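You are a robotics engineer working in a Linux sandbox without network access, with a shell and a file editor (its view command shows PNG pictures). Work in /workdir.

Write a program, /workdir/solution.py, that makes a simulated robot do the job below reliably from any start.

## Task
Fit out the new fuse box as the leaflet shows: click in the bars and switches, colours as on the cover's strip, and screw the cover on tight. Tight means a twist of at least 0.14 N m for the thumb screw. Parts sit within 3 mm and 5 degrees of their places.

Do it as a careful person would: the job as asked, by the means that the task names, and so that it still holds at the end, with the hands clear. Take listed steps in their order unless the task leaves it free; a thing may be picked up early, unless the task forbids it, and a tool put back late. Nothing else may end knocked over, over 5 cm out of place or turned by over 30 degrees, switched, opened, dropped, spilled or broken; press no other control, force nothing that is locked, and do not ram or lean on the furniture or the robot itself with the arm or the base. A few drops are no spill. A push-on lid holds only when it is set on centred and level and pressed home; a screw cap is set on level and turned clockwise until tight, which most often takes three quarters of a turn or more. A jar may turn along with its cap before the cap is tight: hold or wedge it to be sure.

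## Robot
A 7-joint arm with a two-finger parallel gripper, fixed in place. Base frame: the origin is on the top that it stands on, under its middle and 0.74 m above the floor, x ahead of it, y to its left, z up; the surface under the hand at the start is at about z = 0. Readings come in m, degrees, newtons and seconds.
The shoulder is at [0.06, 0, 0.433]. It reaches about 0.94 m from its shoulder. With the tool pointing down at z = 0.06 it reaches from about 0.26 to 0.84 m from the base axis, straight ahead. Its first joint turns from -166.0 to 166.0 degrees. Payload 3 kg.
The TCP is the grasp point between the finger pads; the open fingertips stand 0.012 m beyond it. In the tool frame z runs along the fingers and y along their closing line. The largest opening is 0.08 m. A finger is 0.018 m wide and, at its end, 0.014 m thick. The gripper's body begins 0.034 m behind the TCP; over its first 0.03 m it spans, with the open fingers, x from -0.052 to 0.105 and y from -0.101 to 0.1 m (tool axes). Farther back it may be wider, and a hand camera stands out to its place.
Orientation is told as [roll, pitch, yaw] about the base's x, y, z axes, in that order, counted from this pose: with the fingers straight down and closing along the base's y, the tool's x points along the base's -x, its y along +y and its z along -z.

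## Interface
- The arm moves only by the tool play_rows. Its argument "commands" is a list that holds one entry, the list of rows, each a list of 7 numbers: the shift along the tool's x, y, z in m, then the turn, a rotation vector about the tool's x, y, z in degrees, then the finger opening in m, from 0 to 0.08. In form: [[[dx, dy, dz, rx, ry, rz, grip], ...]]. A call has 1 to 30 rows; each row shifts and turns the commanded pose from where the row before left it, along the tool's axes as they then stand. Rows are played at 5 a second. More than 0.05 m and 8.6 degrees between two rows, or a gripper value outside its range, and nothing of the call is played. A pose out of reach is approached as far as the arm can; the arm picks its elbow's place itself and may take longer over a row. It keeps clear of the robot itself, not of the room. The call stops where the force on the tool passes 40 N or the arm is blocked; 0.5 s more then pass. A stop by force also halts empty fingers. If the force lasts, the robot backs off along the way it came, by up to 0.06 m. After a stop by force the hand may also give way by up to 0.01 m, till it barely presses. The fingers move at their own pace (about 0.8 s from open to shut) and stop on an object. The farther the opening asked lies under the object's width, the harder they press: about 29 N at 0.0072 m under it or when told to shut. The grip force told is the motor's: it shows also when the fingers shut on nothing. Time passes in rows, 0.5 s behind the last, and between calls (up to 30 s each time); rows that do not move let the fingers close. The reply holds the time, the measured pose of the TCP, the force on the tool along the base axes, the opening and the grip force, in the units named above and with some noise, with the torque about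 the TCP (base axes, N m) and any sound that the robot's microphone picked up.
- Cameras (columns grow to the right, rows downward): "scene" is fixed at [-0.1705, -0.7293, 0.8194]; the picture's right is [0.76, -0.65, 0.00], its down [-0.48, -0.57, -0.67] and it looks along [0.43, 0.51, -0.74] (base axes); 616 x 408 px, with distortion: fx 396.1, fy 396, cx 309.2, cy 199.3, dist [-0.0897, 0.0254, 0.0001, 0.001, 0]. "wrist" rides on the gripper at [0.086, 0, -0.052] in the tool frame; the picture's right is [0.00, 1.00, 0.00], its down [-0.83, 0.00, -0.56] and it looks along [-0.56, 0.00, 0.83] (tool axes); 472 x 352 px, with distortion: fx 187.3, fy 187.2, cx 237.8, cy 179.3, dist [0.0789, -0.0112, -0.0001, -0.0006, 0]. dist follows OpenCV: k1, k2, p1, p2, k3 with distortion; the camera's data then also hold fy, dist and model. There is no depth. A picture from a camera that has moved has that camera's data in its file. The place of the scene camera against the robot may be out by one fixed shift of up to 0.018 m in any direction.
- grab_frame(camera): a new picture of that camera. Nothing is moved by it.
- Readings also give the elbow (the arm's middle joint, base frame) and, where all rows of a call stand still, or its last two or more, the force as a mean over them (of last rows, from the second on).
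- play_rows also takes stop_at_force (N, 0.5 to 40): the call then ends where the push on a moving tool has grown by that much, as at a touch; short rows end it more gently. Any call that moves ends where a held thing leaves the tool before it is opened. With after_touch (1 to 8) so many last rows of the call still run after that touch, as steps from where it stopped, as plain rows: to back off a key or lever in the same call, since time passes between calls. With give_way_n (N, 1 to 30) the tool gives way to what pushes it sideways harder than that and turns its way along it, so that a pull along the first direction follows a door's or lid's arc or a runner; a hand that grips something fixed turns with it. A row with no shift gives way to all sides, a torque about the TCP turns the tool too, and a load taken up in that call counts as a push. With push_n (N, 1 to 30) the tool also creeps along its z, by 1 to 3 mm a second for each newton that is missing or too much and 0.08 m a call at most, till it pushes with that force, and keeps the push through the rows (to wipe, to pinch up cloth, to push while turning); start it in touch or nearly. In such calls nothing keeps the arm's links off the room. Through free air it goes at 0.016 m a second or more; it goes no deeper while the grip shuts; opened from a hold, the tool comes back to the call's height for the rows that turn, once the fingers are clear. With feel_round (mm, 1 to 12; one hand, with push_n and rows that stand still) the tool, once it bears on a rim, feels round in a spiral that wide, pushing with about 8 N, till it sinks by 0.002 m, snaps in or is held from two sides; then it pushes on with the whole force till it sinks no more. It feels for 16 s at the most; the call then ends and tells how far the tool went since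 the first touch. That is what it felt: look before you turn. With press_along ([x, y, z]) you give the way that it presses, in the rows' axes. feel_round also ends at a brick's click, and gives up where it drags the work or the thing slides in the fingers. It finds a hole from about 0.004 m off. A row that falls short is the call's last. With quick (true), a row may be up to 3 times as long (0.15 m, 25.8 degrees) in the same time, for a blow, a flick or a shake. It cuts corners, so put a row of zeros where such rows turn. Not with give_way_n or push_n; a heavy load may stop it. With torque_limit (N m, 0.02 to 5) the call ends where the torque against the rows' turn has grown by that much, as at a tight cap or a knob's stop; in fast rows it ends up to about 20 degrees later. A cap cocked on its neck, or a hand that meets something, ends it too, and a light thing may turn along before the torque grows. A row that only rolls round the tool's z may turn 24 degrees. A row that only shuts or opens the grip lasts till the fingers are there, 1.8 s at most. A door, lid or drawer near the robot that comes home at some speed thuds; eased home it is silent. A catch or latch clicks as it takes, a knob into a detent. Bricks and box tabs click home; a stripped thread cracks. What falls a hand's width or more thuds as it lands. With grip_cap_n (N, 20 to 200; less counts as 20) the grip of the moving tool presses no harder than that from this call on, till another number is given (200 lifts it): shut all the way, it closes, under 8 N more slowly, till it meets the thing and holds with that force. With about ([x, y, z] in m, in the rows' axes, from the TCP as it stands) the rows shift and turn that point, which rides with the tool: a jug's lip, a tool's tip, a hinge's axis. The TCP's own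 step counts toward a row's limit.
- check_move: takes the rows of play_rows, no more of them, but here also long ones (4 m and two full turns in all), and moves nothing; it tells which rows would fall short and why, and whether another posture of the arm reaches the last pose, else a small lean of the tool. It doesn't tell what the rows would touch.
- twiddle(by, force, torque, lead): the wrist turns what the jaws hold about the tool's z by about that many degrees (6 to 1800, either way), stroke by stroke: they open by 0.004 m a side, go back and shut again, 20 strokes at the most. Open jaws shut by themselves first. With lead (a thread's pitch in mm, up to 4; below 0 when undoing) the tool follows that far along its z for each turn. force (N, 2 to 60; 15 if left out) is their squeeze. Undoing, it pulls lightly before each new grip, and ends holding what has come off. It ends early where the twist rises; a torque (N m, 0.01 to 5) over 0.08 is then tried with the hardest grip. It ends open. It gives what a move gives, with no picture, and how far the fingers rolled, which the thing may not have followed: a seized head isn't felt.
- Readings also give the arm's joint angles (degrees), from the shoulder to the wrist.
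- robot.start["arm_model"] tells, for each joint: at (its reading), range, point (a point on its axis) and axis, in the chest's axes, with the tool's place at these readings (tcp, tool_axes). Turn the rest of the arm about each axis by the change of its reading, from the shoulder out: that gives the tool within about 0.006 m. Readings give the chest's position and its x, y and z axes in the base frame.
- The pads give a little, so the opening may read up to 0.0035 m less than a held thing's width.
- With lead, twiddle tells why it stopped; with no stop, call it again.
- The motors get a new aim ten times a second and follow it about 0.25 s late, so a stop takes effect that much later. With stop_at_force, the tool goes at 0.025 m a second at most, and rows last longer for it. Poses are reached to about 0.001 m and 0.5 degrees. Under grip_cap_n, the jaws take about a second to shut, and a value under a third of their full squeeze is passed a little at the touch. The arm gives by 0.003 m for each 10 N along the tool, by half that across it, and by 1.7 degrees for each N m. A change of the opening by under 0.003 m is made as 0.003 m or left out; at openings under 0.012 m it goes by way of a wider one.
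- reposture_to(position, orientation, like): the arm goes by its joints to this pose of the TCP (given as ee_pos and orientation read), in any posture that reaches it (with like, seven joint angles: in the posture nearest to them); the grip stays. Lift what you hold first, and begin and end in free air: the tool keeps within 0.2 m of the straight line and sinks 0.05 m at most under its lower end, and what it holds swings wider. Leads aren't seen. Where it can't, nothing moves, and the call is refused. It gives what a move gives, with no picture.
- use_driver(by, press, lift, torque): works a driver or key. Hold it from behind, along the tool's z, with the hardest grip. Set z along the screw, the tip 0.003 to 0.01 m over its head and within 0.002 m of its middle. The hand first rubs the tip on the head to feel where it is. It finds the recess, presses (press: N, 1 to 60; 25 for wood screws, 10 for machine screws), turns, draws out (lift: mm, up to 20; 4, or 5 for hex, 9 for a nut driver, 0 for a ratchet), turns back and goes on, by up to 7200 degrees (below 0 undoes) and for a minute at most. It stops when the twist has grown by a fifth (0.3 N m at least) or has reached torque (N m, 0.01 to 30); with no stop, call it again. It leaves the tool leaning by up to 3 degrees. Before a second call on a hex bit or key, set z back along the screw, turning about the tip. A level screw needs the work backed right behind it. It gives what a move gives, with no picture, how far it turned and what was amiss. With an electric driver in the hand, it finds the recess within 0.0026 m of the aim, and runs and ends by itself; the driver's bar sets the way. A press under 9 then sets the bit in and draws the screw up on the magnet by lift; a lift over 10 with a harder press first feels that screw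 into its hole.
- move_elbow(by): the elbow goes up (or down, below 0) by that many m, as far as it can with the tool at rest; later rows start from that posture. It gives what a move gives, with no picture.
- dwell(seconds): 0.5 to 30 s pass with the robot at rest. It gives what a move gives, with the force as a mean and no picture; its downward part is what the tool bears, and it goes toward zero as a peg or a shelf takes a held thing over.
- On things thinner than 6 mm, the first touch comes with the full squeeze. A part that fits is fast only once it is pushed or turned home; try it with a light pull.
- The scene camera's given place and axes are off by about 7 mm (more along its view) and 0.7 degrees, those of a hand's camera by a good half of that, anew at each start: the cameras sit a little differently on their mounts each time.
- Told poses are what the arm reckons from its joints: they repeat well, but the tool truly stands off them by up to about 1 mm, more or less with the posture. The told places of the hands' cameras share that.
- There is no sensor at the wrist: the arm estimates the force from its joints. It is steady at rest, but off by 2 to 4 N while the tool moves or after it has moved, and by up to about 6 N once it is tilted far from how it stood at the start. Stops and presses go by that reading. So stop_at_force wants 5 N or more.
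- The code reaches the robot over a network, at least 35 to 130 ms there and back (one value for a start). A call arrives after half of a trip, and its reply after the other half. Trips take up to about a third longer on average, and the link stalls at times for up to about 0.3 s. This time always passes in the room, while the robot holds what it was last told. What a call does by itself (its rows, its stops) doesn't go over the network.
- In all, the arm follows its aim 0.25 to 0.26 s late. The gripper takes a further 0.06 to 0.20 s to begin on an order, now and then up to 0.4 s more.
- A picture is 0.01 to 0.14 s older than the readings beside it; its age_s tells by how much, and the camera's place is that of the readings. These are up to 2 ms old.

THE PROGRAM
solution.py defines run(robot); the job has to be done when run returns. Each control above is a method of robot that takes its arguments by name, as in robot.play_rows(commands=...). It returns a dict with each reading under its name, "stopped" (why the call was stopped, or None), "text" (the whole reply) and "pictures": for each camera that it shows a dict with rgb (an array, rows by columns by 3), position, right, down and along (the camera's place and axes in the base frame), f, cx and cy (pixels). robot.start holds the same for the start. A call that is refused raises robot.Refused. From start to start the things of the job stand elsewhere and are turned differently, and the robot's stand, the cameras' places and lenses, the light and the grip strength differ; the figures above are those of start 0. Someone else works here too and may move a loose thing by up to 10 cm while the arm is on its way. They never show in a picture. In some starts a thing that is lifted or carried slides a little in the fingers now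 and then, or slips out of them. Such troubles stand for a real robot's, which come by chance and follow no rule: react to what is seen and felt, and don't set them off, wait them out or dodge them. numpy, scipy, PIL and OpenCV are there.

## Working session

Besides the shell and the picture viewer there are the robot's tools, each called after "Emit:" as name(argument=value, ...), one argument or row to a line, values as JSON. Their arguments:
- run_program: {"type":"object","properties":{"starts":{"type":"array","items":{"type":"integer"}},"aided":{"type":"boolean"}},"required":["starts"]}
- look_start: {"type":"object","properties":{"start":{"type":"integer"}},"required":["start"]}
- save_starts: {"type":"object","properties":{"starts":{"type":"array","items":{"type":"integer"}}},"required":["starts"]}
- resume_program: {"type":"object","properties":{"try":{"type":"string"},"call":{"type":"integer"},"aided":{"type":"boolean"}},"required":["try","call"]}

Start 0 reads:
clock: 0.0
ee_pos: [0.3256, -0.3604, 0.3117]
orientation: [-0.1, 0.0, 0.0]
ft_force: [0.0, 0.0, 0.0]
ft_torque: [0.0, 0.0, 0.0]
width: 0.08
grasp_force: 0.0
joint angles: [-52.0, -6.4, -1.6, 145.8, -0.3, 40.5, -53.3]
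elbow: [0.087, -0.0382, 0.7558]
chest position: [0.0001, 0.0001, 0.4329]
chest axes: [[1.0, -0.0004, 0.0], [0.0004, 1.0, 0.0], [0.0, 0.0, 1.0]]
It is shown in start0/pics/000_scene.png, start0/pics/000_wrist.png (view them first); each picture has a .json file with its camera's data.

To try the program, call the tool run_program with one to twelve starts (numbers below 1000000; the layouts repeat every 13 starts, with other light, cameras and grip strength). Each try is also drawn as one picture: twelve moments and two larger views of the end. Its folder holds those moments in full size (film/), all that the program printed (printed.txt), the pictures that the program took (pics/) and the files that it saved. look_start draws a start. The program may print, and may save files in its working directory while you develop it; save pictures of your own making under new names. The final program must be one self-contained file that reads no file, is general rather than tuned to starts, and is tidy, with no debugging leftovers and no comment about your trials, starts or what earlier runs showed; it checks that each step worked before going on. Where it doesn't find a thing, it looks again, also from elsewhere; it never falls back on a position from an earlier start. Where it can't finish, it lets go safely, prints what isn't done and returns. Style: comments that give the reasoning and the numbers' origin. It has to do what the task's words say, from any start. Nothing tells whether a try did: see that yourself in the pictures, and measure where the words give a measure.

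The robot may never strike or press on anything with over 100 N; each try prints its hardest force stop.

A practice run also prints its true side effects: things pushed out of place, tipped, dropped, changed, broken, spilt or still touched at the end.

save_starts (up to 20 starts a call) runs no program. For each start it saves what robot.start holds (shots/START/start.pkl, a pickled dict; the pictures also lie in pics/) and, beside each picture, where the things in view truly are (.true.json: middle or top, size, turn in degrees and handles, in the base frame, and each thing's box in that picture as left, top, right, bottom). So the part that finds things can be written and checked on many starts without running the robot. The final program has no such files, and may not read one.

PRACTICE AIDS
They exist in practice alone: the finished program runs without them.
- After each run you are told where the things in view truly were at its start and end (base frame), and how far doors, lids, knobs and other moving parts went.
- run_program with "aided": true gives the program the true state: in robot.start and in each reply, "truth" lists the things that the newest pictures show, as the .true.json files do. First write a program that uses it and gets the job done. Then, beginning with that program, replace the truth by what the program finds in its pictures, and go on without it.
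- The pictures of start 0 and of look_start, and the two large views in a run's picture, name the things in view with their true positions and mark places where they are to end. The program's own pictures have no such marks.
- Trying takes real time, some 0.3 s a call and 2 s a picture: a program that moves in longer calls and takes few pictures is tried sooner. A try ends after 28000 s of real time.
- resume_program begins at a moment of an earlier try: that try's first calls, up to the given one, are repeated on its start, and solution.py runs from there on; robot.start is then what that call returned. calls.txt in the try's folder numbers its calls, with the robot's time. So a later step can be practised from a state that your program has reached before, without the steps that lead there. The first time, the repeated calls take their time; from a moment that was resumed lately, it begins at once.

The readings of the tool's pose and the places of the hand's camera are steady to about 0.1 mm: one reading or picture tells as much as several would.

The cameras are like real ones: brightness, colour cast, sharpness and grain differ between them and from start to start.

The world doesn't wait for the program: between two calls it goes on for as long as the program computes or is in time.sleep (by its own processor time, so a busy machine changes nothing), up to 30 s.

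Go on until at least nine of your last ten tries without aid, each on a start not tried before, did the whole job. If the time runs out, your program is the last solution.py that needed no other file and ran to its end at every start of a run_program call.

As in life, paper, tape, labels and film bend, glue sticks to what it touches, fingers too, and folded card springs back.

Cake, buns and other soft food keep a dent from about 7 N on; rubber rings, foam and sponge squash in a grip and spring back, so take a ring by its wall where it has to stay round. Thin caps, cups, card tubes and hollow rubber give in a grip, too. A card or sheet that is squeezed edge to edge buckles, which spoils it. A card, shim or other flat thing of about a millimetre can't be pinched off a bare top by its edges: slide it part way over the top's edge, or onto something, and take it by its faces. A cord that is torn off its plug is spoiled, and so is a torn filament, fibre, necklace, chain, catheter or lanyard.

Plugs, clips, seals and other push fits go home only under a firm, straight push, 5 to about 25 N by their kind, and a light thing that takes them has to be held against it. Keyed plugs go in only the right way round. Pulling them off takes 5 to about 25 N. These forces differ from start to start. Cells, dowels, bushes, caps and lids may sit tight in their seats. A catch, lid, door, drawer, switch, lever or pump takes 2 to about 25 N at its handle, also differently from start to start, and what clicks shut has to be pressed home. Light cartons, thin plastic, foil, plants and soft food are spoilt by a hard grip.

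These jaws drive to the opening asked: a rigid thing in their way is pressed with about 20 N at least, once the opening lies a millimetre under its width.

```bash
cd /workdir; ls -laR . | head -50; cat start0/pics/*.json
```

```text
.:
total 16
drwxr-xr-x  4 agent agent 4096 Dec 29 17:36 .
drwxr-xr-x 22 root  root  4096 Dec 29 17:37 ..
drwxr-xr-x  2 agent agent 4096 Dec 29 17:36 pics
drwxr-xr-x  3 agent agent 4096 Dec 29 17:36 start0

./pics:
total 8
drwxr-xr-x 2 agent agent 4096 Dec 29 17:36 .
drwxr-xr-x 4 agent agent 4096 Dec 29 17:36 ..

./start0:
total 12
drwxr-xr-x 3 agent agent 4096 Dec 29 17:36 .
drwxr-xr-x 4 agent agent 4096 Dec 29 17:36 ..
drwxr-xr-x 2 agent agent 4096 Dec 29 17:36 pics

./start0/pics:
total 720
drwxr-xr-x 2 agent agent   4096 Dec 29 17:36 .
drwxr-xr-x 3 agent agent   4096 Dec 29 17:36 ..
-rw-r--r-- 1 agent agent    277 Jan  1  1970 000_scene.json
-rw-r--r-- 1 agent agent 442575 Jan  1  1970 000_scene.png
-rw-r--r-- 1 agent agent    276 Jan  1  1970 000_wrist.json
-rw-r--r-- 1 agent agent 272019 Jan  1  1970 000_wrist.png
{"position": [-0.1705, -0.7293, 0.8194], "right": [0.7632, -0.6461, 0.0], "down": [-0.4811, -0.5683, -0.6675], "along": [0.4313, 0.5095, -0.7446], "f": 396.1, "cx": 309.2, "cy": 199.3, "fy": 396.0, "dist": [-0.0897, 0.0254, 0.0001, 0.001, 0], "model": "radial", "age_s": 0.074}{"position": [0.2396, -0.3599, 0.3637], "right": [0.0001, 1.0, -0.002], "down": [0.8266, 0.0011, 0.5628], "along": [0.5628, -0.0017, -0.8266], "f": 187.3, "cx": 237.8, "cy": 179.3, "fy": 187.2, "dist": [0.0789, -0.0112, -0.0001, -0.0006, 0], "model": "radial", "age_s": 0.082}
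```

View /workdir/start0/pics/000_scene.png

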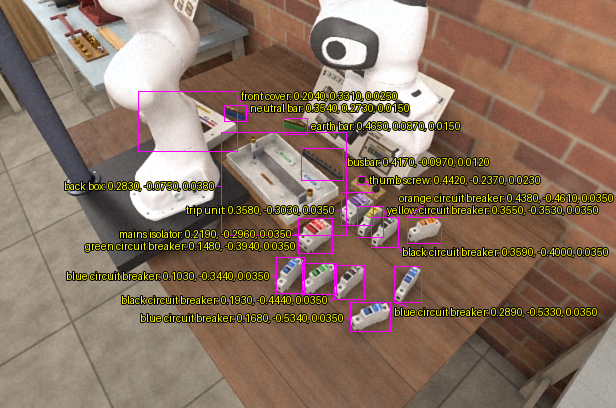

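View /workdir/start0/pics/000_wrist.png

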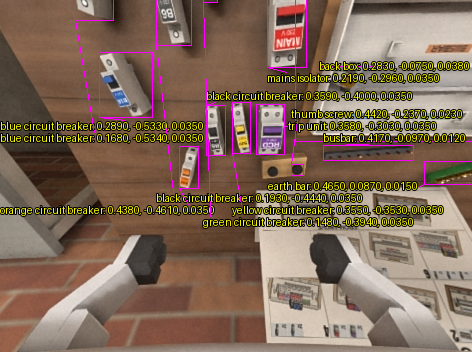

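Emit:
save_starts(
  starts=[0,1,2,3,4,5,6,7,8,9,10,11,12],
)

```text
shots/0: start.pkl, pics/000_scene.true.json, pics/000_wrist.true.json
shots/1: start.pkl, pics/000_scene.true.json, pics/000_wrist.true.json
shots/2: start.pkl, pics/000_scene.true.json, pics/000_wrist.true.json
shots/3: start.pkl, pics/000_scene.true.json, pics/000_wrist.true.json
shots/4: start.pkl, pics/000_scene.true.json, pics/000_wrist.true.json
shots/5: start.pkl, pics/000_scene.true.json, pics/000_wrist.true.json
shots/6: start.pkl, pics/000_scene.true.json, pics/000_wrist.true.json
shots/7: start.pkl, pics/000_scene.true.json, pics/000_wrist.true.json
shots/8: start.pkl, pics/000_scene.true.json, pics/000_wrist.true.json
shots/9: start.pkl, pics/000_scene.true.json, pics/000_wrist.true.json
shots/10: start.pkl, pics/000_scene.true.json, pics/000_wrist.true.json
shots/11: start.pkl, pics/000_scene.true.json, pics/000_wrist.true.json
shots/12: start.pkl, pics/000_scene.true.json, pics/000_wrist.true.json
```

```bash
cd /workdir; ls -R shots | head -30; nproc; free -g; python3 -c "import cv2,scipy,numpy,sys;print(cv2.__version__,scipy.__version__,numpy.__version__,sys.version)"; pip list 2>/dev/null
```

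```text
shots:
0
1
10
11
12
2
3
4
5
6
7
8
9

shots/0:
pics
start.pkl

shots/0/pics:
000_scene.json
000_scene.png
000_scene.true.json
000_wrist.json
000_wrist.png
000_wrist.true.json

shots/1:
pics
start.pkl
2
               total        used        free      shared  buff/cache   available
Mem:               3           0           3           0           0           3
Swap:              0           0           0
4.12.0 1.16.1 2.3.5 3.13.15 (main, Aug  5 2026, 12:25:43) [GCC 15.3.0]
```

```bash
cd /workdir; cat shots/0/pics/000_scene.true.json; echo; echo; cat shots/0/pics/000_wrist.true.json; echo; python3 -c "
import pickle
d=pickle.load(open('shots/0/start.pkl','rb'))
for k,v in d.items():
    if k=='pictures':
        for c,p in v.items(): print(c,{a:(b.shape if hasattr(b,'shape') and b.ndim>1 else b) for a,b in p.items()})
    else: print(k,repr(v))
"
```

```text
{"time_s": 0.0, "things": [{"name": "back box", "centre": [0.283, -0.075, 0.038], "size": [0.335, 0.2, 0.076], "yaw": -92.0, "tilt": 0, "foot_top_z": [0.0, 0.076], "box": [221, 132, 346, 235]}, {"name": "front cover", "centre": [0.204, 0.331, 0.025], "size": [0.3, 0.17, 0.05], "yaw": -80.0, "tilt": 0, "foot_top_z": [0.0, 0.05], "box": [138, 91, 237, 151]}, {"name": "busbar", "centre": [0.417, -0.097, 0.012], "size": [0.162, 0.012, 0.023], "yaw": -86.0, "tilt": 0, "foot_top_z": [0.0, 0.023], "box": [301, 148, 343, 180]}, {"name": "earth bar", "centre": [0.465, 0.087, 0.015], "size": [0.08, 0.012, 0.03], "yaw": -67.0, "tilt": 0, "foot_top_z": [0.0, 0.03], "box": [283, 118, 307, 134]}, {"name": "neutral bar", "centre": [0.354, 0.273, 0.015], "size": [0.08, 0.012, 0.03], "yaw": -72.0, "tilt": 0, "foot_top_z": [0.0, 0.03], "box": [224, 105, 246, 121]}, {"name": "mains isolator", "centre": [0.219, -0.296, 0.035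], "size": [0.036, 0.082, 0.07], "yaw": -86.0, "tilt": 0, "foot_top_z": [0.0, 0.07], "box": [298, 218, 332, 253]}, {"name": "trip unit", "centre": [0.358, -0.303, 0.035], "size": [0.036, 0.082, 0.07], "yaw": -90.0, "tilt": 0, "foot_top_z": [0.0, 0.07], "box": [341, 192, 373, 225]}, {"name": "black circuit breaker", "centre": [0.359, -0.4, 0.035], "size": [0.018, 0.082, 0.07], "yaw": -85.0, "tilt": 0, "foot_top_z": [0.0, 0.07], "box": [371, 217, 398, 247]}, {"name": "blue circuit breaker", "centre": [0.103, -0.344, 0.035], "size": [0.018, 0.082, 0.07], "yaw": -75.0, "tilt": 0, "foot_top_z": [0.0, 0.07], "box": [276, 257, 304, 293]}, {"name": "blue circuit breaker", "centre": [0.289, -0.533, 0.035], "size": [0.018, 0.082, 0.07], "yaw": -78.0, "tilt": 0, "foot_top_z": [0.0, 0.07], "box": [394, 266, 421, 302]}, {"name": "black circuit breaker", "centre": [0.193, -0.444, 0.035], "size": [0.018, 0.082, 0.07], "yaw": -85.0, "tilt": 0, "foot_top_z": [0.0, 0.07], "box": [334, 265, 364, 299]}, {"name": "yellow circuit breaker", "centre": [0.355, -0.353, 0.035], "size": [0.018, 0.082, 0.07], "yaw": -79.0, "tilt": 0, "foot_top_z": [0.0, 0.07], "box": [357, 206, 383, 237]}, {"name": "blue circuit breaker", "centre": [0.168, -0.534, 0.035], "size": [0.018, 0.082, 0.07], "yaw": -107.0, "tilt": 0, "foot_top_z": [0.0, 0.07], "box": [350, 302, 390, 331]}, {"name": "orange circuit breaker", "centre": [0.438, -0.461, 0.035], "size": [0.018, 0.082, 0.07], "yaw": -108.0, "tilt": 0, "foot_top_z": [0.0, 0.07], "box": [407, 217, 441, 243]}, {"name": "green circuit breaker", "centre": [0.148, -0.394, 0.035], "size": [0.018, 0.082, 0.07], "yaw": -93.0, "tilt": 0, "foot_top_z": [0.0, 0.07], "box": [302, 263, 336, 294]}, {"name": "thumb screw", "centre": [0.442, -0.237, 0.023], "size": [0.022, 0.022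, 0.029], "yaw": -85.0, "tilt": 0, "foot_top_z": [0.008, 0.037], "box": [357, 176, 365, 184]}]}

{"time_s": 0.0, "things": [{"name": "back box", "centre": [0.283, -0.075, 0.038], "size": [0.335, 0.2, 0.076], "yaw": -92.0, "tilt": 0, "foot_top_z": [0.0, 0.076], "box": [295, -12, 495, 141]}, {"name": "front cover", "centre": [0.204, 0.331, 0.025], "size": [0.3, 0.17, 0.05], "yaw": -80.0, "tilt": 0, "foot_top_z": [0.0, 0.05]}, {"name": "busbar", "centre": [0.417, -0.097, 0.012], "size": [0.162, 0.012, 0.023], "yaw": -86.0, "tilt": 0, "foot_top_z": [0.0, 0.023], "box": [323, 145, 413, 160]}, {"name": "earth bar", "centre": [0.465, 0.087, 0.015], "size": [0.08, 0.012, 0.03], "yaw": -67.0, "tilt": 0, "foot_top_z": [0.0, 0.03], "box": [424, 161, 486, 184]}, {"name": "neutral bar", "centre": [0.354, 0.273, 0.015], "size": [0.08, 0.012, 0.03], "yaw": -72.0, "tilt": 0, "foot_top_z": [0.0, 0.03]}, {"name": "mains isolator", "centre": [0.219, -0.296, 0.035], "size": [0.036, 0.082, 0.07], "yaw": -86.0, "tilt": 0, "foot_top_z": [0.0, 0.07], "box": [267, -2, 306, 67]}, {"name": "trip unit", "centre": [0.358, -0.303, 0.035], "size": [0.036, 0.082, 0.07], "yaw": -90.0, "tilt": 0, "foot_top_z": [0.0, 0.07], "box": [256, 104, 284, 154]}, {"name": "black circuit breaker", "centre": [0.359, -0.4, 0.035], "size": [0.018, 0.082, 0.07], "yaw": -85.0, "tilt": 0, "foot_top_z": [0.0, 0.07], "box": [206, 105, 225, 155]}, {"name": "blue circuit breaker", "centre": [0.103, -0.344, 0.035], "size": [0.018, 0.082, 0.07], "yaw": -75.0, "tilt": 0, "foot_top_z": [0.0, 0.07]}, {"name": "blue circuit breaker", "centre": [0.289, -0.533, 0.035], "size": [0.018, 0.082, 0.07], "yaw": -78.0, "tilt": 0, "foot_top_z": [0.0, 0.07], "box": [99, 52, 152, 117]}, {"name": "black circuit breaker", "centre": [0.193, -0.444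, 0.035], "size": [0.018, 0.082, 0.07], "yaw": -85.0, "tilt": 0, "foot_top_z": [0.0, 0.07], "box": [156, -3, 191, 45]}, {"name": "yellow circuit breaker", "centre": [0.355, -0.353, 0.035], "size": [0.018, 0.082, 0.07], "yaw": -79.0, "tilt": 0, "foot_top_z": [0.0, 0.07], "box": [232, 102, 250, 153]}, {"name": "blue circuit breaker", "centre": [0.168, -0.534, 0.035], "size": [0.018, 0.082, 0.07], "yaw": -107.0, "tilt": 0, "foot_top_z": [0.0, 0.07], "box": [75, -7, 113, 20]}, {"name": "orange circuit breaker", "centre": [0.438, -0.461, 0.035], "size": [0.018, 0.082, 0.07], "yaw": -108.0, "tilt": 0, "foot_top_z": [0.0, 0.07], "box": [179, 146, 198, 188]}, {"name": "green circuit breaker", "centre": [0.148, -0.394, 0.035], "size": [0.018, 0.082, 0.07], "yaw": -93.0, "tilt": 0, "foot_top_z": [0.0, 0.07], "box": [203, -1, 217, 2]}, {"name": "thumb screw", "centre": [0.442, -0.237, 0.023], "size": [0.022, 0.022, 0.029], "yaw": -85.0, "tilt": 0, "foot_top_z": [0.008, 0.037], "box": [291, 164, 303, 175]}]}
stopped None
text 'clock: 0.0\nee_pos: [0.3256, -0.3604, 0.3117]\norientation: [-0.1, 0.0, 0.0]\nft_force: [0.0, 0.0, 0.0]\nft_torque: [0.0, 0.0, 0.0]\nwidth: 0.08\ngrasp_force: 0.0\njoint angles: [-52.0, -6.4, -1.6, 145.8, -0.3, 40.5, -53.3]\nelbow: [0.087, -0.0382, 0.7558]\nchest position: [0.0001, 0.0001, 0.4329]\nchest axes: [[1.0, -0.0004, 0.0], [0.0004, 1.0, 0.0], [0.0, 0.0, 1.0]]'
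clock 0.0
ee_pos [0.3256, -0.3604, 0.3117]
orientation [-0.1, 0.0, 0.0]
ft_force [0.0, 0.0, 0.0]
ft_torque [0.0, 0.0, 0.0]
width 0.08
grasp_force 0.0
joint angles [-52.0, -6.4, -1.6, 145.8, -0.3, 40.5, -53.3]
elbow [0.087, -0.0382, 0.7558]
chest position [0.0001, 0.0001, 0.4329]
chest axes [[1.0, -0.0004, 0.0], [0.0004, 1.0, 0.0], [0.0, 0.0, 1.0]]
scene {'position': array([-0.1705, -0.7293,  0.8194]), 'right': array([ 0.7632, -0.6461,  0.    ]), 'down': array([-0.4811, -0.5683, -0.6675]), 'along': array([ 0.4313,  0.5095, -0.7446]), 'f': 396.1, 'cx': 309.2, 'cy': 199.3, 'fy': 396.0, 'dist': array([-0.0897,  0.0254,  0.0001,  0.001 ,  0.    ]), 'model': 'radial', 'age_s': 0.074, 'rgb': (408, 616, 3)}
wrist {'position': array([ 0.2396, -0.3599,  0.3637]), 'right': array([ 1.e-04,  1.e+00, -2.e-03]), 'down': array([0.8266, 0.0011, 0.5628]), 'along': array([ 0.5628, -0.0017, -0.8266]), 'f': 187.3, 'cx': 237.8, 'cy': 179.3, 'fy': 187.2, 'dist': array([ 0.0789, -0.0112, -0.0001, -0.0006,  0.    ]), 'model': 'radial', 'age_s': 0.082, 'rgb': (352, 472, 3)}
arm_model {'at': [-52.01, -6.41, -1.57, 145.8, -0.34, 40.49, -53.3], 'range': [[-164.0, 164.0], [-99.0, 99.0], [-164.0, 164.0], [6.0, 174.0], [-164.0, 164.0], [-33.0, 179.0], [-209.0, 119.0]], 'point': [[0.06, 0.0, 0.0], [0.06, 0.0, 0.0], [0.0383, 0.0278, 0.3141], [0.0869, -0.0382, 0.3233], [0.2731, -0.2892, 0.0854], [0.2731, -0.2892, 0.0854], [0.3258, -0.36, -0.0214]], 'axis': [[0.0, 0.0, 1.0], [0.7881, 0.6155, 0.0], [-0.0687, 0.088, 0.9938], [0.8046, 0.5938, 0.0031], [0.3884, -0.5223, -0.7592], [0.802, 0.5974, -0.0007], [0.0006, -0.0021, -1.0]], 'slides': [False, False, False, False, False, False, False], 'tcp': [0.3258, -0.3602, -0.1214], 'tool_axes': [[-1.0, 0.0003, -0.0006], [0.0003, 1.0, -0.0021], [0.0006, -0.0021, -1.0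]]}
```

```bash
cd /workdir; mkdir -p v; python3 -c "
import cv2,numpy as np
ims=[cv2.imread(f'shots/{i}/pics/000_scene.png') for i in range(13)]
print([i.shape for i in ims])
for k in range(4):
    g=[cv2.resize(im,(924,612),interpolation=cv2.INTER_CUBIC) for im in ims[k*4:k*4+4]]
    while len(g)<4: g.append(np.zeros_like(g[0]))
    cv2.imwrite(f'v/sc{k}.png',np.vstack([np.hstack(g[:2]),np.hstack(g[2:])]))
ims=[cv2.imread(f'shots/{i}/pics/000_wrist.png') for i in range(13)]
print([i.shape for i in ims])
"
```

```text
[(408, 616, 3), (408, 616, 3), (408, 616, 3), (408, 616, 3), (408, 616, 3), (408, 616, 3), (408, 616, 3), (408, 616, 3), (408, 616, 3), (408, 616, 3), (408, 616, 3), (408, 616, 3), (408, 616, 3)]
[(352, 472, 3), (352, 472, 3), (352, 472, 3), (352, 472, 3), (352, 472, 3), (352, 472, 3), (352, 472, 3), (352, 472, 3), (352, 472, 3), (352, 472, 3), (352, 472, 3), (352, 472, 3), (352, 472, 3)]
```

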